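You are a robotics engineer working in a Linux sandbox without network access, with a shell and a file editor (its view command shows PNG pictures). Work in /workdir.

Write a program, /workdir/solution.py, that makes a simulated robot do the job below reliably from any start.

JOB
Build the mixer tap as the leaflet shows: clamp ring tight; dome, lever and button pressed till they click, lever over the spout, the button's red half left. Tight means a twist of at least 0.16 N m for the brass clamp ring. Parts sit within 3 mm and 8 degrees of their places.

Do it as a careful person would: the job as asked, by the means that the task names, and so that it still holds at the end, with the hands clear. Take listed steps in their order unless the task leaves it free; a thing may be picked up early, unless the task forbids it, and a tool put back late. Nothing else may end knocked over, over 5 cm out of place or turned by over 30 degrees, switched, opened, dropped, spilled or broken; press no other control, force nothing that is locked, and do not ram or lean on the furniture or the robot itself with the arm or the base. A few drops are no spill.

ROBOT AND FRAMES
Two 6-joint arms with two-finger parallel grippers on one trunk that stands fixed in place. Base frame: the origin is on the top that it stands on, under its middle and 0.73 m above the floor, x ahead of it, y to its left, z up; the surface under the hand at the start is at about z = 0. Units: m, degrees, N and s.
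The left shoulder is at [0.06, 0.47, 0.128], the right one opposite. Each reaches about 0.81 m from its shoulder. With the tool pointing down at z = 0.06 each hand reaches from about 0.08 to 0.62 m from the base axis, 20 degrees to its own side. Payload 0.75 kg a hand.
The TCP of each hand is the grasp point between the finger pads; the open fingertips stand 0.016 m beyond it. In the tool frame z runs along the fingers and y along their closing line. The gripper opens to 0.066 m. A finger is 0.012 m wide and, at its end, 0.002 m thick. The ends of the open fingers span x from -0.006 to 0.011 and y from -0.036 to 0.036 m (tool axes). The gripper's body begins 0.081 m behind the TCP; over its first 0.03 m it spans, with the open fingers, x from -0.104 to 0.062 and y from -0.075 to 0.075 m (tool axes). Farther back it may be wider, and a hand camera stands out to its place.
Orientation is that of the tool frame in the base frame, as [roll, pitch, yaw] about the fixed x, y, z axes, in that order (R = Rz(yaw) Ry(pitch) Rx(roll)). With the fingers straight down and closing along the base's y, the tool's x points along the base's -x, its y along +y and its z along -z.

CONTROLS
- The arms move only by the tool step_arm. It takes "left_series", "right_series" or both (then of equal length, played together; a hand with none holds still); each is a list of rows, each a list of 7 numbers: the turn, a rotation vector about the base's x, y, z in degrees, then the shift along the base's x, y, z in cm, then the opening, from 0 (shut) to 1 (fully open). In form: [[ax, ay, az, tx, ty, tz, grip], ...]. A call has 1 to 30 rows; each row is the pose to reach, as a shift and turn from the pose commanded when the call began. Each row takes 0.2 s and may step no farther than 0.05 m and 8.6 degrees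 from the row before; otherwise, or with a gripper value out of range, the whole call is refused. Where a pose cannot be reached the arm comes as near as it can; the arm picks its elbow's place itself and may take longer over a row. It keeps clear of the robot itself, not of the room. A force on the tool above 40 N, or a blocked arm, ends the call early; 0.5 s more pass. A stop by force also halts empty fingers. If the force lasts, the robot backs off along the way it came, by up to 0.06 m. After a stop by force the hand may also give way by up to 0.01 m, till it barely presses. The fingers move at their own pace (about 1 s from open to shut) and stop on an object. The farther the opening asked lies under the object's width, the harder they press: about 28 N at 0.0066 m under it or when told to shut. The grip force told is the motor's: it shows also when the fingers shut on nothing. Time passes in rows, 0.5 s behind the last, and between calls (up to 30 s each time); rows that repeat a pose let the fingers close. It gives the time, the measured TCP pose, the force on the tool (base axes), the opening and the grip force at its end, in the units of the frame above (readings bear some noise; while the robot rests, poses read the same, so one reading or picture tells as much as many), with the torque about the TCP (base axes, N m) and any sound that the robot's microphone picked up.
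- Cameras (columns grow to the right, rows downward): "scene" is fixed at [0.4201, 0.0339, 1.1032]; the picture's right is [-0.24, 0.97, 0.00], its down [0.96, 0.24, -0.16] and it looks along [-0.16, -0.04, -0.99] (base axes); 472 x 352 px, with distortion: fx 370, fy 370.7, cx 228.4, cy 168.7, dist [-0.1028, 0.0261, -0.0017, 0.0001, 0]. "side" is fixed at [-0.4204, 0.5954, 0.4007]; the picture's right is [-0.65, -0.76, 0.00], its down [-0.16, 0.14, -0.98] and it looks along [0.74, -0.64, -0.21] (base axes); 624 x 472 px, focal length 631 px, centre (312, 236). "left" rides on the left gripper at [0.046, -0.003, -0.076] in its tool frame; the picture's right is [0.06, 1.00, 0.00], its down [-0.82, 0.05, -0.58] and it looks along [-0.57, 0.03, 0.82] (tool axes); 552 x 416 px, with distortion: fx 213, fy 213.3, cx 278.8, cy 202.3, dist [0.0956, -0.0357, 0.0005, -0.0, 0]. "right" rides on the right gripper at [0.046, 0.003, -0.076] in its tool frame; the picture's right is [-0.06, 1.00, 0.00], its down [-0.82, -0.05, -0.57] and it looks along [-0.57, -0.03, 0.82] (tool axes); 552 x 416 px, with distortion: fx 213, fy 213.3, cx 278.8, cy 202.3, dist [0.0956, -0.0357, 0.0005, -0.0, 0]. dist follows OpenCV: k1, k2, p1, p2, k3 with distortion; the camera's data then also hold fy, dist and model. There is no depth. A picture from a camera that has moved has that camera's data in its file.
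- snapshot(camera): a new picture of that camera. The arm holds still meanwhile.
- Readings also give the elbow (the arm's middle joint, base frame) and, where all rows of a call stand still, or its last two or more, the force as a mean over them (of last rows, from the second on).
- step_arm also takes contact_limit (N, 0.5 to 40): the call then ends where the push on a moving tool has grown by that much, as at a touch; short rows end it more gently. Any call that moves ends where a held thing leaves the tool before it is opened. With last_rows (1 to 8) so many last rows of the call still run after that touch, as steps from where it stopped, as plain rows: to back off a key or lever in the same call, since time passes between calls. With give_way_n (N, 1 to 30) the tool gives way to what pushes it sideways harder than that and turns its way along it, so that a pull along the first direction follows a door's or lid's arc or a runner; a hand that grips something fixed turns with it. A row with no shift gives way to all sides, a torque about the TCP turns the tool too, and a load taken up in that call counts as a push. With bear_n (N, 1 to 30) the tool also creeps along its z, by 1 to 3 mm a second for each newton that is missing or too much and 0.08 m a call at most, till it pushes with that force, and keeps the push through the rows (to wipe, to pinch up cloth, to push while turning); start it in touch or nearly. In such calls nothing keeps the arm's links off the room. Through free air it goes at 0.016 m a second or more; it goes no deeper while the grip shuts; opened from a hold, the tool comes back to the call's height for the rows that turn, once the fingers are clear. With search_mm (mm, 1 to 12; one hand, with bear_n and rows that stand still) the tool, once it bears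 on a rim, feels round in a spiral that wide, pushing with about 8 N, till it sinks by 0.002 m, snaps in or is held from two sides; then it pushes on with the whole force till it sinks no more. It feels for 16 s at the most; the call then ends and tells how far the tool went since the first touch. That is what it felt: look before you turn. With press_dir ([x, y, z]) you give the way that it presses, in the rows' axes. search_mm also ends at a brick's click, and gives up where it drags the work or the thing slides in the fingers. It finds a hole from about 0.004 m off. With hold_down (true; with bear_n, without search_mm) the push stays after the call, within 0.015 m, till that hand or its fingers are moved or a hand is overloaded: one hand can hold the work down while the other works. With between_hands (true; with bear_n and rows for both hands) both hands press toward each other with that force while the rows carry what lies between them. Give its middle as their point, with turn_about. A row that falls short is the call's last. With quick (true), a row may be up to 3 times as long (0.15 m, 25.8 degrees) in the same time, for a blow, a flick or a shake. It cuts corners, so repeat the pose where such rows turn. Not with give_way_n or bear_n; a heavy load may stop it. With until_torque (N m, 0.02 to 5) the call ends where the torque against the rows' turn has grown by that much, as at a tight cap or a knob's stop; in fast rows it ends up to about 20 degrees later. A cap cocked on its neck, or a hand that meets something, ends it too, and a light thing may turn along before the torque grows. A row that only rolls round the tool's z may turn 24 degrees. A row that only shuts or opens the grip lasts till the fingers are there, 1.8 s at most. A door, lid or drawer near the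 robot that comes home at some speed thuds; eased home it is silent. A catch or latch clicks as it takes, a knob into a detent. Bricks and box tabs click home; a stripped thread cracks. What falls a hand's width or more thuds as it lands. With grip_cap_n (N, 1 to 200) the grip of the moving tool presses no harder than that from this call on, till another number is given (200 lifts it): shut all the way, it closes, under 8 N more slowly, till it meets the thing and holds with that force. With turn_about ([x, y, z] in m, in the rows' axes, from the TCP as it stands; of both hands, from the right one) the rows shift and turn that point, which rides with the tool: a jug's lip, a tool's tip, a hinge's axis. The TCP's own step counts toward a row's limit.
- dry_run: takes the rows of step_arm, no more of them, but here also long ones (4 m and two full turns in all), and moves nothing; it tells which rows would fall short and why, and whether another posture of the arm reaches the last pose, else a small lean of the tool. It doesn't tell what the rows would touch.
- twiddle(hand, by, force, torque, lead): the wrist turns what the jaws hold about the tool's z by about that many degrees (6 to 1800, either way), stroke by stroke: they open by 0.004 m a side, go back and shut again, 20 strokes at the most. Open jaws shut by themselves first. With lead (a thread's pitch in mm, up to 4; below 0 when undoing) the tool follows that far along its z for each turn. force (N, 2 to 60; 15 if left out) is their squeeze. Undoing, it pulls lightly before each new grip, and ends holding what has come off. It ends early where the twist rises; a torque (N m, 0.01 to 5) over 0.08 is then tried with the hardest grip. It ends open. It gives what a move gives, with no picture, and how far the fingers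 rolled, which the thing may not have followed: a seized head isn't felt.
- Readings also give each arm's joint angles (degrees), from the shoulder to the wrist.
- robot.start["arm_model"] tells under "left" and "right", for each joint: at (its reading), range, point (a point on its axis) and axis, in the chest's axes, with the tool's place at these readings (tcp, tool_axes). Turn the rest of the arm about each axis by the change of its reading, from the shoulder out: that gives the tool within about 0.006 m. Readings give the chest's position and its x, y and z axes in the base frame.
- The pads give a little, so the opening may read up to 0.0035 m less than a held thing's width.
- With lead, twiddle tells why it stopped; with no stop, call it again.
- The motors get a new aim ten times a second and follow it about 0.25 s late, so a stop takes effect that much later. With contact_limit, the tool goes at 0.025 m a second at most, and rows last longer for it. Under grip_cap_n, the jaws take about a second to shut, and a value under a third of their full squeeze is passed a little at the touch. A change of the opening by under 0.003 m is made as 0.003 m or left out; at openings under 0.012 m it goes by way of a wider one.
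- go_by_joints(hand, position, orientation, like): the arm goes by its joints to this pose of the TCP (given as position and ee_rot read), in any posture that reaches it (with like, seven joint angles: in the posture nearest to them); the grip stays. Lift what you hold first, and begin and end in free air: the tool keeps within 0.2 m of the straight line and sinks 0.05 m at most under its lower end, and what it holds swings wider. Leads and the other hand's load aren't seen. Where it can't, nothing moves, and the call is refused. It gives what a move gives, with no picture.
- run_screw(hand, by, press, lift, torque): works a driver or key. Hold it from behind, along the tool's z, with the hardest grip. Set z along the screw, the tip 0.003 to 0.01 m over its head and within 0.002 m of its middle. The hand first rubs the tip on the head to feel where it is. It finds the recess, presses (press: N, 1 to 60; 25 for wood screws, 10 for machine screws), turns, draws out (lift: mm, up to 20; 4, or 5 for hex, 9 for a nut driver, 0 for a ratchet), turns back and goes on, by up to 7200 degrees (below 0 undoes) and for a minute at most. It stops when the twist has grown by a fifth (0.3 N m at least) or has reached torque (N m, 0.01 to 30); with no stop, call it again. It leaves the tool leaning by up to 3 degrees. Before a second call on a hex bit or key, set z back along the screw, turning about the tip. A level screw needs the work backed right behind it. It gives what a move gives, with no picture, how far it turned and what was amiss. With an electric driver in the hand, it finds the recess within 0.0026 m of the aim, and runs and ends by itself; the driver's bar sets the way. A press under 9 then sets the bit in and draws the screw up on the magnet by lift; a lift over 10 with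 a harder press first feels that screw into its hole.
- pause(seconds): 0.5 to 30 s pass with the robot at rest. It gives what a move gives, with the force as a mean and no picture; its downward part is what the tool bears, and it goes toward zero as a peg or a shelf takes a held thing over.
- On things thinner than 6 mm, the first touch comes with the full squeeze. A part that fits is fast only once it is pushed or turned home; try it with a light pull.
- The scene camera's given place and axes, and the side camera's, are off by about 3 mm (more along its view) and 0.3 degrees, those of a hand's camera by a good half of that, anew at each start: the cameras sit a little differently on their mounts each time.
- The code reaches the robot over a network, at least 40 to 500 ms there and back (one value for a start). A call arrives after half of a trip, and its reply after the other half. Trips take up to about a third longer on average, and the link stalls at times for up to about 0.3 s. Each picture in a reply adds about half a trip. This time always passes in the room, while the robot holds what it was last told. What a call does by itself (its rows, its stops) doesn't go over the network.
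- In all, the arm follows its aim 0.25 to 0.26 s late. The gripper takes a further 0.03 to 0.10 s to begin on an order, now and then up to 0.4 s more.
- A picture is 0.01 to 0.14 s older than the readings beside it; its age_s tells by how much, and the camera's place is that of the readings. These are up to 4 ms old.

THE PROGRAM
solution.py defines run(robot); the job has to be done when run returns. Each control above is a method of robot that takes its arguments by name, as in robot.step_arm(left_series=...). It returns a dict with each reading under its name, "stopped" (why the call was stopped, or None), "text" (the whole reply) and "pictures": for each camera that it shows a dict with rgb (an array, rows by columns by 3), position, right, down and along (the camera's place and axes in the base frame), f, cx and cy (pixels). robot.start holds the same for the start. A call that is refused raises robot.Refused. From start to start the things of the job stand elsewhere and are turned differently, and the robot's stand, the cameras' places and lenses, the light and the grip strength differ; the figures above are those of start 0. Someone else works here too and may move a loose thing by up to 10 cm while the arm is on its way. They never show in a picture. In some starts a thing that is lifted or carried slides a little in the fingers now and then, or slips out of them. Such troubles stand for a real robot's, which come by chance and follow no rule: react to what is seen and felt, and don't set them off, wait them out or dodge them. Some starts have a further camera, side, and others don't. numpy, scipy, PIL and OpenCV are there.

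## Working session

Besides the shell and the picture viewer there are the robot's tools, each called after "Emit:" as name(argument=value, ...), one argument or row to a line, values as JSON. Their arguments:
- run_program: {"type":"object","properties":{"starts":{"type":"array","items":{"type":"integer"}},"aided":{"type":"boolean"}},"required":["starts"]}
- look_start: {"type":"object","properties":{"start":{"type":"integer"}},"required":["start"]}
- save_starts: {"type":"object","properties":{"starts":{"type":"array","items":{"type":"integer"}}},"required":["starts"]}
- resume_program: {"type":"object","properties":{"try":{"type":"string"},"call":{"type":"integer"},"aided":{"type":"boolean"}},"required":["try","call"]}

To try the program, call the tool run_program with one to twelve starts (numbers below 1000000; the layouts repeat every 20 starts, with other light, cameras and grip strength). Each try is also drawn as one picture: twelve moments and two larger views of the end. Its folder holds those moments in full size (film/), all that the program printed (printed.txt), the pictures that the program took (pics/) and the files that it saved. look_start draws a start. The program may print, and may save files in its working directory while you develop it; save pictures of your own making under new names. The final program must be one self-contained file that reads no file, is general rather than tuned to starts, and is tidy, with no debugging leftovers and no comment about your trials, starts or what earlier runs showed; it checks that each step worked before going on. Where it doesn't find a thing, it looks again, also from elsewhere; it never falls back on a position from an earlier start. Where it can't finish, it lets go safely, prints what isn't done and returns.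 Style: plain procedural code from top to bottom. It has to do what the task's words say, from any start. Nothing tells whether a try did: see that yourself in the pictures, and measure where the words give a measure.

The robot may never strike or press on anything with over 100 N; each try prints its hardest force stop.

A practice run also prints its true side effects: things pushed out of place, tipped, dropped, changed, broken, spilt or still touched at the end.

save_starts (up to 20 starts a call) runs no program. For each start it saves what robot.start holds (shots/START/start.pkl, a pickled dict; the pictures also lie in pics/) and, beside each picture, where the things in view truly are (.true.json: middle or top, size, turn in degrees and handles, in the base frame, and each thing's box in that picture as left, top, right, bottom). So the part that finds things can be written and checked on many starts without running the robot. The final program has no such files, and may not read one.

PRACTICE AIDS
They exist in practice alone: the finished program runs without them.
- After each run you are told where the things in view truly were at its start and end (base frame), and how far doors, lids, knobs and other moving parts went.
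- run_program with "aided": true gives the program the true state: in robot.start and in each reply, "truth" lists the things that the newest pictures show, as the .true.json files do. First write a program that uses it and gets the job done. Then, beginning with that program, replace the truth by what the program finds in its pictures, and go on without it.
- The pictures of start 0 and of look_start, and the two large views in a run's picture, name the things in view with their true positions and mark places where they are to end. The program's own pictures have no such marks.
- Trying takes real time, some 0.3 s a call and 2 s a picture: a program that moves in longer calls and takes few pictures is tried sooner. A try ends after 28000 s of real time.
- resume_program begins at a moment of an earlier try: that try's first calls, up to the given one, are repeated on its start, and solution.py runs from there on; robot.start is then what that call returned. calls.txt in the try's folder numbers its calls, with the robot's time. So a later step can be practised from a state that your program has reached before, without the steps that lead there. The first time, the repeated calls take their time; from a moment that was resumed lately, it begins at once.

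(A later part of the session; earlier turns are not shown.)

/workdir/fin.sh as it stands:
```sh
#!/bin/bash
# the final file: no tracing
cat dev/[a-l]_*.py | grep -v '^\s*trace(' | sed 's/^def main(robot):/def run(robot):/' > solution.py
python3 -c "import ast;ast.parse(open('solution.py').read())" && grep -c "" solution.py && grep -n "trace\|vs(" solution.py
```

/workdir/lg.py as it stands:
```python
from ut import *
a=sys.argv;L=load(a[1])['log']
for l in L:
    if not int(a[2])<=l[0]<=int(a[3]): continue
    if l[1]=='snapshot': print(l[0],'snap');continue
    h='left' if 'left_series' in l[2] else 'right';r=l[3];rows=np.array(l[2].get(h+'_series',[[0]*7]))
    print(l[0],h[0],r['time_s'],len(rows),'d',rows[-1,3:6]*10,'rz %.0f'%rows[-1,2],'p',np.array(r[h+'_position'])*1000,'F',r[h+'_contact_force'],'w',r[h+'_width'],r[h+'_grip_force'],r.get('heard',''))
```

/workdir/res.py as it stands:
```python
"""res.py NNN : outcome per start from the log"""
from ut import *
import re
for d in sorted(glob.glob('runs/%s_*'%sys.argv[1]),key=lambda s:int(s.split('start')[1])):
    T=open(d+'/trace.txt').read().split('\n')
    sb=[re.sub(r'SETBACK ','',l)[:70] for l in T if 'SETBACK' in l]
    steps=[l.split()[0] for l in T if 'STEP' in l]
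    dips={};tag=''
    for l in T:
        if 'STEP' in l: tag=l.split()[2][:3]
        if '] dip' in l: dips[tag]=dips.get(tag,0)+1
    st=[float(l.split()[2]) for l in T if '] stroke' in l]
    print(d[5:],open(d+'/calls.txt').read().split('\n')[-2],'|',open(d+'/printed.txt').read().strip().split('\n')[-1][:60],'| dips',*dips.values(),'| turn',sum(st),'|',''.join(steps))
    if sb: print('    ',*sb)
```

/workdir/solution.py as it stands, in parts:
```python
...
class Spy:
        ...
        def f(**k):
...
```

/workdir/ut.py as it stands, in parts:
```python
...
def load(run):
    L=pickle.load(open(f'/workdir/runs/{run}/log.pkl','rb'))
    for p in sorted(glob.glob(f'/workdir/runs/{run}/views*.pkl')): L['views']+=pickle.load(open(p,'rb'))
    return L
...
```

Emit:
run_program(
  starts=[309,316,318,319],
  aided=true,
)

```text
start 309: the program ran to its end; ended at 1080 s after 752 calls; force stops 0; side effects: none; picture: runs/050_start309/film.png
truly, at the start (base frame, m): rubber foot seal middle [0.38, 0.049, 0.004], turned 6.0 degrees; tap cartridge middle [0.296, 0.155, 0.031], turned -58.0 degrees; red limiter ring middle [0.092, 0.015, 0.005], turned -124.0 degrees; pop-up waste rod middle [0.315, -0.2, 0.049], turned -90.0 degrees; brass clamp ring middle [0.217, 0.18, 0.01], turned -146.0 degrees; chrome dome middle [0.071, -0.24, 0.018], turned -163.0 degrees; tap lever middle [0.415, -0.225, 0.015], turned 54.0 degrees; hot and cold button middle [0.361, -0.041, 0.007], turned 104.0 degrees; mixer tap leaflet middle [0.539, 0.075, 0.133], turned -86.0 degrees
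truly, at the end (base frame, m): rubber foot seal middle [0.235, 0.0, 0.086], turned -23.0 degrees; tap cartridge middle [0.236, 0.001, 0.121], turned -89.0 degrees; red limiter ring middle [0.235, 0.0, 0.138], turned -111.0 degrees; pop-up waste rod middle [0.285, 0.0, 0.063], turned 5.0 degrees; brass clamp ring middle [0.235, 0.0, 0.116], turned -76.0 degrees; chrome dome middle [0.235, 0.0, 0.118], turned 99.0 degrees; tap lever middle [0.204, 0.001, 0.15], turned -91.0 degrees; hot and cold button middle [0.235, 0.001, 0.166], turned -89.0 degrees; mixer tap leaflet middle [0.539, 0.075, 0.133], turned -86.0 degrees
dome: stopped in row 4 (right hand): the held thing left the tool; the commanded pose is now the measured one
limiter ring: no hand can get at it
The tap is built.

start 316: the program ran to its end; ended at 726 s after 502 calls; force stops 0; side effects: none; picture: runs/050_start316/film.png
truly, at the start (base frame, m): rubber foot seal middle [0.307, 0.216, 0.004], turned -44.0 degrees; tap cartridge middle [0.192, 0.236, 0.031], turned -116.0 degrees; red limiter ring middle [0.201, 0.361, 0.005], turned 41.0 degrees; pop-up waste rod middle [0.415, -0.2, 0.049], turned -90.0 degrees; brass clamp ring middle [0.378, 0.146, 0.01], turned -117.0 degrees; chrome dome middle [0.226, -0.21, 0.018], turned 90.0 degrees; tap lever middle [0.422, -0.34, 0.015], turned 81.0 degrees; hot and cold button middle [0.162, -0.07, 0.007], turned -133.0 degrees; mixer tap leaflet middle [0.588, 0.119, 0.133], turned -79.0 degrees
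truly, at the end (base frame, m): rubber foot seal middle [0.335, 0.0, 0.086], turned 165.0 degrees; tap cartridge middle [0.336, 0.0, 0.121], turned -87.0 degrees; red limiter ring middle [0.334, 0.0, 0.138], turned -180.0 degrees; pop-up waste rod middle [0.385, 0.0, 0.063], turned 67.0 degrees; brass clamp ring middle [0.335, 0.0, 0.116], turned -30.0 degrees; chrome dome middle [0.335, 0.0, 0.118], turned -77.0 degrees; tap lever middle [0.304, -0.001, 0.15], turned -87.0 degrees; hot and cold button middle [0.335, 0.0, 0.166], turned -91.0 degrees
clamp ring: it has moved
The tap is built.

start 318: the program ran to its end; ended at 764 s after 512 calls; force stops 0; side effects: none; picture: runs/050_start318/film.png
truly, at the start (base frame, m): rubber foot seal middle [0.141, 0.238, 0.004], turned 142.0 degrees; tap cartridge middle [0.032, 0.248, 0.031], turned -85.0 degrees; red limiter ring middle [0.34, 0.213, 0.005], turned -137.0 degrees; pop-up waste rod middle [0.365, -0.15, 0.049], turned -90.0 degrees; brass clamp ring middle [0.233, 0.241, 0.01], turned 145.0 degrees; chrome dome middle [0.189, -0.089, 0.018], turned -100.0 degrees; tap lever middle [0.255, -0.227, 0.015], turned 106.0 degrees; hot and cold button middle [0.383, -0.09, 0.007], turned 73.0 degrees; mixer tap leaflet middle [0.556, 0.114, 0.133], turned -105.0 degrees
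truly, at the end (base frame, m): rubber foot seal middle [0.285, 0.051, 0.086], turned 153.0 degrees; tap cartridge middle [0.287, 0.049, 0.121], turned -92.0 degrees; red limiter ring middle [0.286, 0.05, 0.138], turned 177.0 degrees; pop-up waste rod middle [0.336, 0.05, 0.063], turned 37.0 degrees; brass clamp ring middle [0.285, 0.05, 0.116], turned -155.0 degrees; chrome dome middle [0.285, 0.05, 0.118], turned -56.0 degrees; tap lever middle [0.254, 0.049, 0.15], turned -89.0 degrees; hot and cold button middle [0.285, 0.049, 0.166], turned -90.0 degrees; mixer tap leaflet middle [0.556, 0.114, 0.133], turned -105.0 degrees
The tap is built.

start 319: the program ran to its end; ended at 781 s after 552 calls; force stops 1, the hardest at 40 N; side effects: none; picture: runs/050_start319/film.png
truly, at the start (base frame, m): rubber foot seal middle [0.404, 0.017, 0.004], turned 44.0 degrees; tap cartridge middle [0.169, 0.328, 0.031], turned -3.0 degrees; red limiter ring middle [0.426, 0.151, 0.005], turned -123.0 degrees; pop-up waste rod middle [0.365, -0.15, 0.049], turned -90.0 degrees; brass clamp ring middle [0.038, 0.284, 0.01], turned -166.0 degrees; chrome dome middle [0.118, -0.087, 0.018], turned 81.0 degrees; tap lever middle [0.356, -0.265, 0.015], turned -137.0 degrees; hot and cold button middle [0.238, -0.177, 0.007], turned -162.0 degrees; mixer tap leaflet middle [0.591, 0.083, 0.133], turned -91.0 degrees
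truly, at the end (base frame, m): rubber foot seal middle [0.284, 0.05, 0.086], turned 41.0 degrees; tap cartridge middle [0.286, 0.05, 0.121], turned -92.0 degrees; red limiter ring middle [0.285, 0.049, 0.138], turned -169.0 degrees; pop-up waste rod middle [0.335, 0.05, 0.063], turned 41.0 degrees; brass clamp ring middle [0.285, 0.05, 0.116], turned -155.0 degrees; chrome dome middle [0.285, 0.05, 0.118], turned 140.0 degrees; tap lever middle [0.253, 0.05, 0.15], turned -91.0 degrees; hot and cold button middle [0.284, 0.05, 0.166], turned -89.0 degrees
foot seal: it has moved
clamp ring: stopped in row 6 (left hand): the held thing left the tool; the commanded pose is now the measured one
lever: stopped in row 2 (left hand): the force on the tool passed its limit at 40 N (the readings are from after the stop); the commanded pose is now the measured one
The tap is built.
```

```bash
cd /workdir && ./fin.sh && cmp solution.py old/final_049.py && echo "final restored"; python3 res.py 050 | cut -c1-200; cat > t42.py <<'E'
import glob, json, sys, re, numpy as np
d='runs/'+sys.argv[1]; a,b=map(int,sys.argv[2:4]); tap=np.array(list(map(float,sys.argv[4:6])))
calls=[l.split() for l in open(d+'/calls.txt')]
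js=sorted(glob.glob(d+'/pics/*.json'))
js=[f for f in js if 'true' not in f]
print(len(js),[f.split('/')[-1] for f in js[:8]], sum(c[3]=='snapshot' for c in calls))
print(json.load(open(js[10])).keys())
E
python3 t42.py 049_start316 0 1 .335 0; sed -n '/^def dip/,/^def [a-z_]*(room/p' solution.py | head -70
```

```text
1973
050_start309 752 1080.2 s step_arm | The tap is built. | dips 1 1 1 1 1 1 6 8 | turn 1082.0 | [33][67][115][198][277][349][414][547]
     [211] dome stopped in row 4 (right hand): the held thing left the tool [280] limiter ring no hand can get at it
050_start316 502 725.9 s step_arm | The tap is built. | dips 1 2 1 1 1 1 1 1 | turn 1091.0 | [33][65][137][222][280][321][375][453]
     [141] clamp ring it has moved
050_start318 512 764.2 s step_arm | The tap is built. | dips 1 1 1 1 1 2 1 1 | turn 1078.0 | [34][69][123][197][271][301][373][457]
050_start319 552 780.5 s step_arm | The tap is built. | dips 1 3 1 1 1 1 1 1 | turn 1077.0 | [34][75][191][282][333][365][434][498]
     [39] foot seal it has moved [209] clamp ring stopped in row 6 (left hand): the held thing left the [429] lever stopped in row 2 (left hand): the force on the tool passed
116 ['000_left.json', '000_right.json', '000_scene.json', '000_side.json', '004_scene.json', '005_right.json', '008_right.json', '010_right.json'] 112
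dict_keys(['position', 'right', 'down', 'along', 'f', 'cx', 'cy', 'fy', 'dist', 'model', 'age_s'])
def dip(arm, depth):
    """Lowers the tool by the shoulder alone, till it has sunk that far or meets something."""
    height = true_pose(arm)[2, 3] - depth
    for _ in range(8):
        left = true_pose(arm)[2, 3] - height
        if left < 0.5 * MM or arm["push"] > TOUCH:
            return
        joints, jacobian = slopes_at(arm, true_pose(arm)[:3, 3])
        drive(arm, joints - np.eye(6)[1] * np.clip(left, 1.5 * MM, 3 * MM) / jacobian[2, 1], 0.002)


def sink(arm, goal, force):
    """Lowers the tool straight to the goal, but only till it pushes with that force or a catch clicks.
    False if the wrist buckles sideways instead."""
    load, clicks, aside = 0.0, arm["clicks"], np.zeros(2)
    for _ in range(40):
        now = true_pose(arm)
        pressed = arm["push"] > force or load > force + 15 or arm["clicks"] > clicks
        buckled = load > 0 and apart(now, goal) > 7 * MM
        if now[2, 3] < goal[2, 3] + 1 * MM or pressed or buckled:
            break
        if load == 0 and arm["push"] > TOUCH:
            load = arm["push"] + 4
        aside = np.clip(0.8 * aside + 0.5 * (goal - now)[:2, 3], -6 * MM, 6 * MM) * (load > 0)
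        move(arm, shift(*aside) @ at_height(goal, max(goal[2, 3], now[2, 3] - (3 if load else 5) * MM)), 0.002, load)
        if load and true_pose(arm)[2, 3] > now[2, 3] - 1.5 * MM:
            load += 3
    ease_off(arm)
    return not buckled


# ---------------------------------------------------------------- keeping clear

def block(frame, x, y, half_x, half_y, rounding, top):
    """An obstacle that stands on the table: a box with rounded corners."""
    return [*apply(frame, [x, y, 0])[:2], heading(frame), half_x, half_y, rounding, top]


def robot_blocks(arms, base=np.eye(4)):
    """The table, the camera mast with its foot, and the arms' bases."""
    mast = [block(base, 0, 0, 0, 0, 0.052, 0.06), block(base, 0, 0, 0, 0, 0.035, 0.105),
            block(base, -0.08, 0, 0.075, 0, 0.025, 1)]
    bases = [block(base, *arm["points"][0][:2], 0, 0, 0.115, 0.2) for arm in arms]
    return [block(base, 0, 0, 9, 9, 0, 0)] + mast + bases


def tap_blocks(tap):
    """The board, the spout, the body, the rod's tube, and the walls behind and beside the table."""
    return [block(tap, -0.02, 0, 0.085, 0.1, 0, BOARD_TOP), block(tap, -0.07, 0, 0.048, 0.015, 0, 0.082),
            block(tap, 0, 0, 0, 0, 0.0275, 0.1), block(tap, 0.05, 0, 0, 0, 0.007, 0.06),
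            block(tap, 1.4, 0, 1, 9, 0, 9), block(tap, 0, -1.71, 9, 1, 0, 9)]


def obstacles(room, without=None):
```

```bash
cd /workdir && python3 lg.py 050_start319 420 433 | cut -c1-160; cat > t42.py <<'E'
import glob, json, sys, re, numpy as np
d='runs/'+sys.argv[1]; a,b=map(int,sys.argv[2:4]); tap=np.array(list(map(float,sys.argv[4:6])))
calls=[l.split() for l in open(d+'/calls.txt')]
js=[f for f in sorted(glob.glob(d+'/pics/*.json')) if 'true' not in f and '/000_' not in f]
snaps=[int(c[0]) for c in calls if c[3]=='snapshot']
t=[0]+[float(c[1]) for c in calls]
for k,(c,f) in enumerate(zip(snaps,js)):
    if a<=c<=b:
        j=json.load(open(f)); R=np.array([j['right'],j['down'],j['along']]).T
        tcp=j['position']+R@[0,-0.006,0.0885]
        nxt=snaps[k+1] if k+1<len(snaps) else len(calls)
        print(c,f.split('/')[-1][:-5],(1000*(tcp-[*tap,0])).round().astype(int) if 'left' in f or 'right' in f else '', ' '.join('%.1f'%(t[i]-t[i-1]) for i in range(c+1,nxt)) if nxt-c>7 else '')
E
echo 316; python3 t42.py 049_start316 470 630 .335 0; echo 318; python3 t42.py 049_start318 420 530 .285 .05; echo 319;  python3 t42.py 049_start319 110 290 .285 .05
```

```text
420 l 610.1 1 d [ 0.1 -0.2 -0. ] rz -0 p [291.9  53.3 186.8] F [-0.9, 3.1, -0.4] w 0.0085 0.1 
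421 l 611.1 2 d [ 0.2 -0.4 -3.7] rz 0 p [293.6  51.9 185.4] F [0.4, -1.0, 1.8] w 0.0085 0.1 
422 l 612.0 2 d [ 0.1 -0.2 -2.1] rz -0 p [294.   51.8 183.3] F [-1.2, 0.4, 0.6] w 0.0085 0.1 
423 l 613.0 2 d [ 0.1 -0.2 -2.1] rz 0 p [294.2  51.5 181.6] F [-2.5, 2.7, 2.5] w 0.0085 0.0 
424 l 614.0 2 d [ 0.1 -0.2 -2.1] rz -0 p [294.2  51.5 181.6] F [-0.1, 1.0, 4.3] w 0.0085 0.1 
425 l 615.2 3 d [-3.2  1.7 -4.6] rz -0 p [294.   51.5 181.1] F [3.0, -3.3, 13.5] w 0.0083 0.1 
426 l 616.3 3 d [-1.3  0.7 -4. ] rz -0 p [293.4  52.2 180.8] F [3.2, -4.0, 16.5] w 0.0083 0.0 
427 l 617.3 2 d [-0.9  0.3 -3.9] rz -0 p [293.4  52.5 180.7] F [2.3, -3.0, 16.8] w 0.0083 0.0 
428 l 618.3 2 d [-0.8  0.1 -3.7] rz -0 p [293.2  53.1 180.6] F [1.6, -0.2, 17.6] w 0.0083 0.0 
429 l 619.6 2 d [-0.7 -0.1 -3.8] rz 0 p [292.9  52.5 179.8] F [0.1, 0.3, 5.9] w 0.0085 0.0 snap
430 l 620.8 3 d [0. 0. 0.] rz 0 p [292.9  52.4 179.8] F [-0.4, 1.0, 4.4] w 0.0085 0.0 
431 l 621.9 3 d [ 0.8 -0.3  5.6] rz 0 p [292.8  53.5 179.9] F [0.2, 0.3, -1.4] w 0.0085 0.0 
432 l 622.9 2 d [ 0.4 -0.8 15.6] rz 0 p [293.2  52.7 201.3] F [-1.9, 3.4, -1.6] w 0.0085 0.1 
433 l 625.6 10 d [-6.6  1.2  3. ] rz -75 p [287.8  53.7 205.9] F [-0.9, 3.0, -0.4] w 0.066 0.0 
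316
484 531_right [  4 -10 206] 1.4 1.2 0.8 0.8 0.8 0.7 0.8 1.0 0.8 1.3 1.2 1.1 1.0 1.0 1.1 1.2 5.5
502 549_right [ -7 -16 209] 
506 553_right [  8  -2 190] 0.8 0.8 0.8 0.8 1.0 0.7 0.8 0.8 1.0 0.9 1.0 1.2 1.0 1.7 1.2 1.2 1.2 1.2 1.2 1.1 1.2 1.2 1.1 1.5 1.2 0.8 1.4 5.8 6.0
536 585_left [ -6  -4 218] 
540 589_left [ -3 -13 207] 1.3 0.8 0.9 1.0 1.0 2.4 1.2 1.2 1.1 1.2 1.2 1.0 4.8
554 603_left [-17   0 210] 
558 607_left [ -4 -13 205] 1.0 1.0 0.8 2.0 0.9 1.0 1.0 1.0 1.0 1.0 0.9 2.3 1.2 1.0 1.8
574 624_left [-14 -10 214] 
578 628_left [  0 -16 208] 1.3 0.7 0.8 0.8 0.8 0.8 0.9 0.8 2.2 1.0 1.0 0.9 1.0 1.0 1.0 2.2 1.3 1.2 1.2 0.9 2.0
600 650_left [ -2  -5 218] 
604 654_left [ -5 -13 207] 1.3 1.0 0.7 2.2 1.0 1.1 1.0 0.9 1.0 1.0 2.8 1.2 1.1 1.2 1.2 1.2 1.1 1.2 1.2 1.0 1.2
626 677_left [ -9 -11 209] 
630 681_right [  66 -213  169] 
318
421 464_right [ 118 -342   42] 
425 468_right [ 118 -342   21] 
428 471_right [ 116 -342   62] 3.8 1.3 1.0 1.1 1.0 1.0 1.7 1.5 1.9
438 481_right [ 156 -358  129] 
440 483_right [ 165 -347   91] 
442 485_right [ 180 -358   61] 
445 488_right [ 182 -354   39] 
450 494_right [ 182 -351   13] 
453 497_right [ 180 -350   52] 5.0 1.4 1.1 1.2 1.1 2.0 1.5 3.6
462 506_right [ 101 -358  130] 
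464 508_right [ 123 -351   65] 
466 510_right [ 122 -352   39] 
471 515_right [ 123 -354   20] 
474 518_right [ 122 -355   62] 
477 522_right [  2   0 209] 
480 525_right [ -3   0 190] 1.0 0.9 0.8 0.9 2.0 1.1 1.0 1.1 1.0 1.1
491 536_right [ -1   1 185] 
494 539_right [ -1   1 189] 1.0 0.9 2.0 1.1 1.0 1.3 0.8 0.9 0.8 0.9
505 550_right [ -1  -1 182] 
512 558_left [  0  -3 213] 
516 562_left [  2   2 198] 1.2 0.9 0.9 1.2 1.0 1.1 1.1 1.4 1.0 1.1 1.1 1.4 1.2 0.9 2.7
319
110 132_left [  2   6 171] 
113 135_left [  2   6 185] 0.9 1.0 0.9 0.7 0.8 0.8 0.9 0.8 1.0 1.0 0.9 1.0 2.6 1.4 1.1 1.2 1.2 1.1 1.2
133 157_left [ -3   6 160] 
138 163_left [  5   9 193] 
142 167_left [  1   4 189] 1.2 1.0 0.7 0.8 0.8 0.7 0.8 2.0 1.1 1.1 1.0 1.8 1.2 0.9 1.0 1.0 0.9 1.0 1.4 1.1 1.1 2.7
165 192_left [  8   7 188] 
169 196_left [  3   2 188] 0.8 0.8 1.0 0.7 0.8 0.8 0.8 0.7 1.8 1.0 1.1 1.0 1.0 1.0 1.2 1.5 1.0 1.0 0.9 1.2 1.0 1.0 1.1 1.2 1.0 2.6
196 225_left [  3   5 187] 
200 230_left [  0   7 187] 1.2 0.9 1.0 1.0 1.5 1.0 1.0 1.0 0.9 1.0 1.0 0.9 1.2 1.2 1.3 1.0 4.4
218 249_left [  8   5 191] 
220 251_left [-248  226  129] 
223 255_left [-235  238   71] 
226 258_left [-235  237   46] 
229 261_left [-235  238   20] 
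232 264_left [-235  238   64] 
235 267_left [  9   9 189] 
241 274_left [  8   7 142] 
247 280_left [  5   8 133] 
250 283_left [  6   8 141] 2.2 0.9 1.0 1.0 0.9 1.0 1.0
258 292_left [  6   7 131] 
264 298_left [  7   2 166] 3.8 1.5 0.8 0.8 0.9 0.8 0.8 0.8 1.8 7.2 1.2 6.4 0.7 0.9 0.8 1.8 9.2 1.2 6.4 0.9 0.8 0.8 0.8 1.8 8.0 1.2 6.4 0.8 0.8 1.4 9.9 1.2 6.4 0.9 1.9 6.3 1.0 0.9 1.0 1.0 1.6 1.6 5.3 5.4
```

```bash
cd /workdir && cmp solution.py old/final_049.py && grep -n -i "truth\|open(\|pickle\|trace\|debug\|trial\|sleep\|pause" solution.py; grep -n "print(" solution.py; grep -n "#" solution.py | grep -v -- "-----" | sed 's/.*# /# /' | head -50; sed -n '/^def fit(room/,$p' solution.py
```

```text
1934:            print(f"{name}: {setback}")
1951:            print("Withdrawing:", setback)
1970:        print("Stopped:", setback)
1973:    print("Not done: " + ", ".join(missing) if missing else "The tap is built.")
# how far a moving joint trails its aim
# N m per radian
# a push above this, in N, is more than friction
# What an arm calibrates, with the spread expected: joint offsets (6), bending of shoulder and
# elbow (2), the camera's place on the hand (6), and the arm's x, y and turn about the tap (3).
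# the wrist is kept bent, clear of its singular posture
# The tap's frame lies on its axis at table height, with the spout along -x.
# what calibration leaves unexplained
# The outline of the shut finger on the tool's +y side, as its camera sees it.
# beyond the TCP
# Colours. PLAIN is table or wood, SHINY grey or dark, PAINTED red or blue, and ANY what a mirror may show.
# the fingertips may brush things
# where things are looked for, in the tap's frame
# of bare table or wood that is expected round a part
# body, spout and the rod's tube, as slabs
# the heights of the rod's foot and of its stand
# its underside may mirror the dark hand
# It looks much the same whichever way it lies, so colour that is left unexplained counts, too.
# that may be a mere shadow
# The parts that go on another part: which, and at what height on it.
# The parts that are gripped elsewhere when they lie on their side: at what height on them, and how wide.
# where the fingers touch, in the tool's frame
# how far the lever can turn to either side, with the cartridge
# how much wider than a part the fingers open to let it go
# a thin mirror's edges tell little
# upturned, it still looks much like an upright one
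# the fingers square its stem up
# the mouth of its stand sets it straight in the fingers
# y along the closing line
# the rod's foot is far from the fingers
# the fingertips have wedged themselves in the bore's mouth
# bearing down a little keeps it in its catch
# the cartridge pushes it down the bore
# a catch may have popped open since
def fit(room, name):
    """One step of the leaflet. It goes on from whatever it finds till the part is fast; False if it never is."""
    near_tap = troubled = False
    for arm in room["arms"]:
        arm["snags"] = []
    for _ in range(16):
        try:
            if troubled:
                recover(room)
            troubled = False
            if advance(room, name, near_tap and (name not in room["places"]
                                                 or apart(room["places"][name], seat_of(room, name)) < 0.06)):
                room["places"][name] = at_height(room["places"][name], PARTS[name]["seat"])
                return True
        except (Setback, room["robot"].Refused) as setback:
            print(f"{name}: {setback}")
            troubled = True
        near_tap = True
        if room["times"][name, "lost"] > 1:
            break
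    return False


def withdraw(room):
    """Puts down what is still held and takes both hands clear."""
    for _ in range(3):
        try:
            recover(room)
            for arm in room["arms"]:
                park(room, arm)
            return
        except (Setback, room["robot"].Refused) as setback:
            print("Withdrawing:", setback)


def run(robot):
    tap = np.eye(4)
    arms = [new_arm(robot, name, tap) for name in ("left", "right")]
    room = {"robot": robot, "tap": tap, "arms": arms, "fixtures": robot_blocks(arms), "stands": [], "places": {},
            "done": [], "looks": [], "found": [], "times": Counter(), "scene offset": np.eye(4)}
    try:
        survey(room)
        for name in PARTS:
            if not fit(room, name):
                break
            room["done"].append(name)
        if "button" in room["done"]:   # a catch may have popped open since
            room["done"].remove("button")
            if any(fasten(room, "button") for _ in range(3)):
                room["done"].append("button")
    except (Setback, robot.Refused) as setback:
        print("Stopped:", setback)
    withdraw(room)
    missing = [name for name in PARTS if name not in room["done"]]
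    print("Not done: " + ", ".join(missing) if missing else "The tap is built.")
```

Emit:
run_program(
  starts=[320,321,322,323,324,325,326,327,328,329,330,331],
)

```text
start 320: the program ran to its end; ended at 960 s after 644 calls; force stops 1, the hardest at 44 N; side effects: none; picture: runs/051_start320/film.png
truly, at the start (base frame, m): rubber foot seal middle [0.458, -0.016, 0.004], turned 137.0 degrees; tap cartridge middle [0.458, 0.241, 0.031], turned -145.0 degrees; red limiter ring middle [0.373, 0.17, 0.005], turned -56.0 degrees; pop-up waste rod middle [0.415, -0.2, 0.049], turned -90.0 degrees; brass clamp ring middle [0.213, 0.379, 0.01], turned -87.0 degrees; chrome dome middle [0.246, -0.185, 0.018], turned -20.0 degrees; tap lever middle [0.348, -0.364, 0.015], turned -176.0 degrees; hot and cold button middle [0.415, -0.29, 0.007], turned 70.0 degrees; mixer tap leaflet middle [0.612, 0.02, 0.133], turned -87.0 degrees
truly, at the end (base frame, m): rubber foot seal middle [0.336, 0.0, 0.086], turned 116.0 degrees; tap cartridge middle [0.336, 0.0, 0.121], turned -93.0 degrees; red limiter ring middle [0.335, 0.0, 0.138], turned 128.0 degrees; pop-up waste rod middle [0.385, 0.0, 0.063], turned -80.0 degrees; brass clamp ring middle [0.335, 0.0, 0.116], turned 100.0 degrees; chrome dome middle [0.335, 0.0, 0.118], turned 174.0 degrees; tap lever middle [0.303, -0.001, 0.15], turned -89.0 degrees; hot and cold button middle [0.334, 0.0, 0.166], turned -90.0 degrees
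cartridge: stopped in row 1 (left hand): the held thing left the tool; the commanded pose is now the measured one
cartridge: stopped in row 3 (left hand): the force on the tool passed its limit at 44 N (the readings are from after the stop); the commanded pose is now the measured one
The tap is built.

start 321: the program ran to its end; ended at 873 s after 505 calls; force stops 0; side effects: none; picture: runs/051_start321/film.png
truly, at the start (base frame, m): rubber foot seal middle [0.534, 0.051, 0.004], turned 113.0 degrees; tap cartridge middle [0.348, 0.382, 0.031], turned 97.0 degrees; red limiter ring middle [0.075, 0.178, 0.005], turned 116.0 degrees; pop-up waste rod middle [0.465, -0.15, 0.049], turned -90.0 degrees; brass clamp ring middle [0.298, 0.276, 0.01], turned -21.0 degrees; chrome dome middle [0.318, -0.115, 0.018], turned 9.0 degrees; tap lever middle [0.466, -0.287, 0.015], turned 71.0 degrees; hot and cold button middle [0.473, -0.094, 0.007], turned -167.0 degrees; mixer tap leaflet middle [0.68, 0.062, 0.133], turned -92.0 degrees
truly, at the end (base frame, m): rubber foot seal middle [0.385, 0.05, 0.086], turned 98.0 degrees; tap cartridge middle [0.386, 0.051, 0.121], turned -90.0 degrees; red limiter ring middle [0.384, 0.05, 0.138], turned -62.0 degrees; pop-up waste rod middle [0.435, 0.05, 0.063], turned 51.0 degrees; brass clamp ring middle [0.385, 0.05, 0.116], turned 128.0 degrees; chrome dome middle [0.385, 0.05, 0.118], turned 54.0 degrees; tap lever middle [0.353, 0.05, 0.15], turned -90.0 degrees; hot and cold button middle [0.384, 0.051, 0.166], turned -90.0 degrees
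The tap is built.

start 322: the program ran to its end; ended at 709 s after 500 calls; force stops 0; side effects: none; picture: runs/051_start322/film.png
truly, at the start (base frame, m): rubber foot seal middle [0.091, 0.124, 0.004], turned 138.0 degrees; tap cartridge middle [0.286, 0.096, 0.031], turned -111.0 degrees; red limiter ring middle [0.223, 0.219, 0.005], turned 48.0 degrees; pop-up waste rod middle [0.265, -0.2, 0.049], turned -90.0 degrees; brass clamp ring middle [0.273, 0.329, 0.01], turned -174.0 degrees; chrome dome middle [0.084, -0.167, 0.018], turned 89.0 degrees; tap lever middle [0.228, -0.351, 0.015], turned -117.0 degrees; hot and cold button middle [0.252, -0.274, 0.007], turned 72.0 degrees; mixer tap leaflet middle [0.463, 0.075, 0.133], turned -99.0 degrees
truly, at the end (base frame, m): rubber foot seal middle [0.184, 0.001, 0.086], turned 152.0 degrees; tap cartridge middle [0.186, 0.0, 0.121], turned -90.0 degrees; red limiter ring middle [0.185, 0.0, 0.138], turned 109.0 degrees; pop-up waste rod middle [0.235, 0.0, 0.063], turned -139.0 degrees; brass clamp ring middle [0.185, 0.0, 0.116], turned -150.0 degrees; chrome dome middle [0.185, 0.0, 0.118], turned -1.0 degrees; tap lever middle [0.154, -0.001, 0.15], turned -89.0 degrees; hot and cold button middle [0.185, 0.0, 0.166], turned -91.0 degrees; mixer tap leaflet middle [0.463, 0.075, 0.133], turned -99.0 degrees
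The tap is built.

start 323: the program ran to its end; ended at 1070 s after 619 calls; force stops 0; side effects: none; picture: runs/051_start323/film.png
truly, at the start (base frame, m): rubber foot seal middle [0.048, 0.216, 0.004], turned -167.0 degrees; tap cartridge middle [0.269, 0.312, 0.031], turned 130.0 degrees; red limiter ring middle [0.154, 0.335, 0.005], turned -111.0 degrees; pop-up waste rod middle [0.265, -0.15, 0.049], turned -90.0 degrees; brass clamp ring middle [0.249, 0.219, 0.01], turned -85.0 degrees; chrome dome middle [0.036, -0.102, 0.018], turned 96.0 degrees; tap lever middle [0.266, -0.228, 0.015], turned 109.0 degrees; hot and cold button middle [0.309, -0.075, 0.007], turned 85.0 degrees; mixer tap leaflet middle [0.451, 0.125, 0.133], turned -88.0 degrees
truly, at the end (base frame, m): rubber foot seal middle [0.186, 0.05, 0.086], turned -152.0 degrees; tap cartridge middle [0.186, 0.049, 0.121], turned -89.0 degrees; red limiter ring middle [0.185, 0.049, 0.138], turned -179.0 degrees; pop-up waste rod middle [0.235, 0.05, 0.063], turned 141.0 degrees; brass clamp ring middle [0.185, 0.05, 0.116], turned -163.0 degrees; chrome dome middle [0.185, 0.05, 0.118], turned 11.0 degrees; tap lever middle [0.154, 0.047, 0.15], turned -85.0 degrees; hot and cold button middle [0.185, 0.05, 0.166], turned -92.0 degrees; mixer tap leaflet middle [0.451, 0.125, 0.133], turned -88.0 degrees
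clamp ring: stopped in row 1 (left hand): the held thing left the tool; the commanded pose is now the measured one
The tap is built.

start 324: the program ran to its end; ended at 810 s after 569 calls; force stops 0; side effects: none; picture: runs/051_start324/film.png
truly, at the start (base frame, m): rubber foot seal middle [0.321, 0.203, 0.004], turned 9.0 degrees; tap cartridge middle [0.292, 0.371, 0.031], turned -89.0 degrees; red limiter ring middle [0.425, 0.051, 0.005], turned 95.0 degrees; pop-up waste rod middle [0.365, -0.15, 0.049], turned -90.0 degrees; brass clamp ring middle [0.134, 0.268, 0.01], turned -27.0 degrees; chrome dome middle [0.215, -0.197, 0.018], turned -148.0 degrees; tap lever middle [0.289, -0.376, 0.015], turned -89.0 degrees; hot and cold button middle [0.424, -0.189, 0.007], turned -166.0 degrees; mixer tap leaflet middle [0.562, 0.056, 0.133], turned -87.0 degrees
truly, at the end (base frame, m): rubber foot seal middle [0.285, 0.05, 0.086], turned 9.0 degrees; tap cartridge middle [0.287, 0.051, 0.121], turned -96.0 degrees; red limiter ring middle [0.285, 0.051, 0.138], turned -2.0 degrees; pop-up waste rod middle [0.335, 0.05, 0.063], turned 41.0 degrees; brass clamp ring middle [0.285, 0.05, 0.116], turned -72.0 degrees; chrome dome middle [0.285, 0.05, 0.118], turned 25.0 degrees; tap lever middle [0.254, 0.053, 0.15], turned -93.0 degrees; hot and cold button middle [0.285, 0.051, 0.166], turned -91.0 degrees
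dome: stopped in row 4 (right hand): the held thing left the tool; the commanded pose is now the measured one
The tap is built.

start 325: the program ran to its end; ended at 1191 s after 652 calls; force stops 0; side effects: none; picture: runs/051_start325/film.png
truly, at the start (base frame, m): rubber foot seal middle [0.444, 0.379, 0.004], turned 38.0 degrees; tap cartridge middle [0.414, 0.165, 0.031], turned -46.0 degrees; red limiter ring middle [0.206, 0.268, 0.005], turned 67.0 degrees; pop-up waste rod middle [0.415, -0.2, 0.049], turned -90.0 degrees; brass clamp ring middle [0.131, 0.124, 0.01], turned 131.0 degrees; chrome dome middle [0.179, -0.218, 0.018], turned -98.0 degrees; tap lever middle [0.454, -0.401, 0.015], turned -35.0 degrees; hot and cold button middle [0.288, -0.145, 0.007], turned -40.0 degrees; mixer tap leaflet middle [0.593, 0.094, 0.133], turned -85.0 degrees
truly, at the end (base frame, m): rubber foot seal middle [0.335, 0.0, 0.086], turned 84.0 degrees; tap cartridge middle [0.336, 0.0, 0.121], turned -91.0 degrees; red limiter ring middle [0.335, 0.0, 0.138], turned -140.0 degrees; pop-up waste rod middle [0.385, 0.0, 0.063], turned -81.0 degrees; brass clamp ring middle [0.335, 0.0, 0.116], turned -48.0 degrees; chrome dome middle [0.335, 0.0, 0.118], turned 97.0 degrees; tap lever middle [0.303, -0.001, 0.15], turned -87.0 degrees; hot and cold button middle [0.334, 0.0, 0.166], turned -87.0 degrees
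The tap is built.

start 326: the program ran to its end; ended at 784 s after 509 calls; force stops 0; side effects: none; picture: runs/051_start326/film.png
truly, at the start (base frame, m): rubber foot seal middle [0.238, 0.424, 0.004], turned 43.0 degrees; tap cartridge middle [0.252, 0.278, 0.031], turned 7.0 degrees; red limiter ring middle [0.23, 0.216, 0.005], turned 20.0 degrees; pop-up waste rod middle [0.265, -0.15, 0.049], turned -90.0 degrees; brass clamp ring middle [0.316, 0.007, 0.01], turned -116.0 degrees; chrome dome middle [-0.082, -0.077, 0.018], turned 41.0 degrees; tap lever middle [0.204, -0.343, 0.015], turned 42.0 degrees; hot and cold button middle [0.072, -0.226, 0.007], turned -122.0 degrees; mixer tap leaflet middle [0.481, 0.087, 0.133], turned -90.0 degrees
truly, at the end (base frame, m): tap cartridge middle [0.186, 0.05, 0.121], turned -92.0 degrees; red limiter ring middle [0.185, 0.05, 0.138], turned -4.0 degrees; pop-up waste rod middle [0.235, 0.051, 0.063], turned 178.0 degrees; brass clamp ring middle [0.185, 0.05, 0.116], turned -131.0 degrees; chrome dome middle [0.185, 0.05, 0.118], turned 71.0 degrees; tap lever middle [0.153, 0.051, 0.15], turned -90.0 degrees; hot and cold button middle [0.184, 0.05, 0.166], turned -89.0 degrees; mixer tap leaflet middle [0.481, 0.087, 0.133], turned -90.0 degrees
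The tap is built.

start 327: the program ran to its end; ended at 1008 s after 611 calls; force stops 0; side effects: none; picture: runs/051_start327/film.png
truly, at the start (base frame, m): rubber foot seal middle [0.443, 0.031, 0.004], turned 41.0 degrees; tap cartridge middle [0.252, 0.215, 0.031], turned 28.0 degrees; red limiter ring middle [0.332, 0.338, 0.005], turned 52.0 degrees; pop-up waste rod middle [0.415, -0.2, 0.049], turned -90.0 degrees; brass clamp ring middle [0.45, 0.175, 0.01], turned -26.0 degrees; chrome dome middle [0.218, -0.15, 0.018], turned 63.0 degrees; tap lever middle [0.209, -0.415, 0.015], turned -151.0 degrees; hot and cold button middle [0.479, -0.132, 0.007], turned -134.0 degrees; mixer tap leaflet middle [0.647, -0.081, 0.133], turned -91.0 degrees
truly, at the end (base frame, m): rubber foot seal middle [0.335, 0.0, 0.086], turned 60.0 degrees; tap cartridge middle [0.336, -0.001, 0.121], turned -91.0 degrees; red limiter ring middle [0.335, 0.0, 0.138], turned 176.0 degrees; pop-up waste rod middle [0.385, 0.0, 0.063], turned 128.0 degrees; brass clamp ring middle [0.335, 0.0, 0.116], turned -102.0 degrees; chrome dome middle [0.335, 0.0, 0.118], turned -89.0 degrees; tap lever middle [0.303, 0.0, 0.15], turned -90.0 degrees; hot and cold button middle [0.334, -0.001, 0.166], turned -90.0 degrees
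foot seal: it has moved
The tap is built.

start 328: the program ran to its end; ended at 1001 s after 559 calls; force stops 0; side effects: none; picture: runs/051_start328/film.png
truly, at the start (base frame, m): rubber foot seal middle [0.295, 0.281, 0.004], turned 111.0 degrees; tap cartridge middle [0.453, 0.263, 0.031], turned -80.0 degrees; red limiter ring middle [0.045, 0.224, 0.005], turned -145.0 degrees; pop-up waste rod middle [0.415, -0.1, 0.049], turned -90.0 degrees; brass clamp ring middle [0.383, 0.277, 0.01], turned 3.0 degrees; chrome dome middle [0.128, -0.033, 0.018], turned 70.0 degrees; tap lever middle [0.265, -0.251, 0.015], turned -33.0 degrees; hot and cold button middle [0.307, -0.112, 0.007], turned 126.0 degrees
truly, at the end (base frame, m): rubber foot seal middle [0.335, 0.1, 0.086], turned 81.0 degrees; tap cartridge middle [0.336, 0.1, 0.121], turned -90.0 degrees; red limiter ring middle [0.335, 0.101, 0.138], turned -25.0 degrees; pop-up waste rod middle [0.385, 0.1, 0.063], turned 177.0 degrees; brass clamp ring middle [0.335, 0.1, 0.116], turned -27.0 degrees; chrome dome middle [0.335, 0.1, 0.118], turned -55.0 degrees; tap lever middle [0.304, 0.101, 0.15], turned -90.0 degrees; hot and cold button middle [0.335, 0.1, 0.166], turned -91.0 degrees
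dome: stopped in row 1 (left hand): the held thing left the tool; the commanded pose is now the measured one
limiter ring: stopped in row 4 (left hand): the held thing left the tool; the commanded pose is now the measured one
The tap is built.

start 329: the program ran to its end; ended at 695 s after 501 calls; force stops 0; side effects: none; picture: runs/051_start329/film.png
truly, at the start (base frame, m): rubber foot seal middle [0.38, 0.049, 0.004], turned 6.0 degrees; tap cartridge middle [0.296, 0.155, 0.031], turned -58.0 degrees; red limiter ring middle [0.092, 0.015, 0.005], turned -124.0 degrees; pop-up waste rod middle [0.315, -0.2, 0.049], turned -90.0 degrees; brass clamp ring middle [0.217, 0.18, 0.01], turned -146.0 degrees; chrome dome middle [0.071, -0.24, 0.018], turned -163.0 degrees; tap lever middle [0.415, -0.225, 0.015], turned 54.0 degrees; hot and cold button middle [0.361, -0.041, 0.007], turned 104.0 degrees; mixer tap leaflet middle [0.539, 0.075, 0.133], turned -86.0 degrees
truly, at the end (base frame, m): rubber foot seal middle [0.235, 0.0, 0.086], turned -45.0 degrees; tap cartridge middle [0.236, 0.0, 0.121], turned -90.0 degrees; red limiter ring middle [0.235, -0.001, 0.138], turned -110.0 degrees; pop-up waste rod middle [0.285, 0.0, 0.063], turned -135.0 degrees; brass clamp ring middle [0.235, 0.0, 0.116], turned -163.0 degrees; chrome dome middle [0.235, 0.0, 0.118], turned 59.0 degrees; tap lever middle [0.204, -0.001, 0.15], turned -89.0 degrees; hot and cold button middle [0.235, 0.0, 0.166], turned -94.0 degrees; mixer tap leaflet middle [0.539, 0.075, 0.133], turned -86.0 degrees
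clamp ring: it has moved
The tap is built.

start 330: the program ran to its end; ended at 703 s after 482 calls; force stops 0; side effects: none; picture: runs/051_start330/film.png
truly, at the start (base frame, m): rubber foot seal middle [0.148, 0.315, 0.004], turned -132.0 degrees; tap cartridge middle [0.126, 0.175, 0.031], turned -129.0 degrees; red limiter ring middle [0.32, 0.217, 0.005], turned -135.0 degrees; pop-up waste rod middle [0.265, -0.25, 0.049], turned -90.0 degrees; brass clamp ring middle [0.311, 0.094, 0.01], turned 142.0 degrees; chrome dome middle [-0.119, -0.193, 0.018], turned 33.0 degrees; tap lever middle [0.22, -0.413, 0.015], turned -22.0 degrees; hot and cold button middle [0.052, -0.213, 0.007], turned -96.0 degrees; mixer tap leaflet middle [0.481, -0.02, 0.133], turned -94.0 degrees
truly, at the end (base frame, m): tap cartridge middle [0.187, -0.049, 0.121], turned -95.0 degrees; red limiter ring middle [0.185, -0.049, 0.138], turned 44.0 degrees; pop-up waste rod middle [0.235, -0.05, 0.063], turned -128.0 degrees; brass clamp ring middle [0.185, -0.05, 0.116], turned 10.0 degrees; chrome dome middle [0.185, -0.05, 0.118], turned -13.0 degrees; tap lever middle [0.154, -0.049, 0.15], turned -91.0 degrees; hot and cold button middle [0.185, -0.049, 0.166], turned -90.0 degrees
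cartridge: it has moved
The tap is built.

start 331: the program ran to its end; ended at 830 s after 498 calls; force stops 0; side effects: none; picture: runs/051_start331/film.png
truly, at the start (base frame, m): rubber foot seal middle [0.301, 0.142, 0.004], turned -101.0 degrees; tap cartridge middle [0.223, 0.31, 0.031], turned -111.0 degrees; red limiter ring middle [0.171, 0.204, 0.005], turned 175.0 degrees; pop-up waste rod middle [0.265, -0.15, 0.049], turned -90.0 degrees; brass clamp ring middle [0.146, 0.348, 0.01], turned -113.0 degrees; chrome dome middle [-0.069, -0.101, 0.018], turned -88.0 degrees; tap lever middle [0.185, -0.248, 0.015], turned 127.0 degrees; hot and cold button middle [0.239, -0.06, 0.007], turned -156.0 degrees; mixer tap leaflet middle [0.434, 0.054, 0.133], turned -90.0 degrees
truly, at the end (base frame, m): rubber foot seal middle [0.185, 0.05, 0.086], turned 7.0 degrees; tap cartridge middle [0.186, 0.05, 0.121], turned -92.0 degrees; red limiter ring middle [0.184, 0.05, 0.138], turned 126.0 degrees; pop-up waste rod middle [0.235, 0.05, 0.063], turned 170.0 degrees; brass clamp ring middle [0.185, 0.05, 0.116], turned -128.0 degrees; chrome dome middle [0.185, 0.05, 0.118], turned -27.0 degrees; tap lever middle [0.154, 0.05, 0.15], turned -90.0 degrees; hot and cold button middle [0.185, 0.05, 0.166], turned -90.0 degrees; mixer tap leaflet middle [0.434, 0.054, 0.133], turned -90.0 degrees
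limiter ring: it has moved
The tap is built.
```

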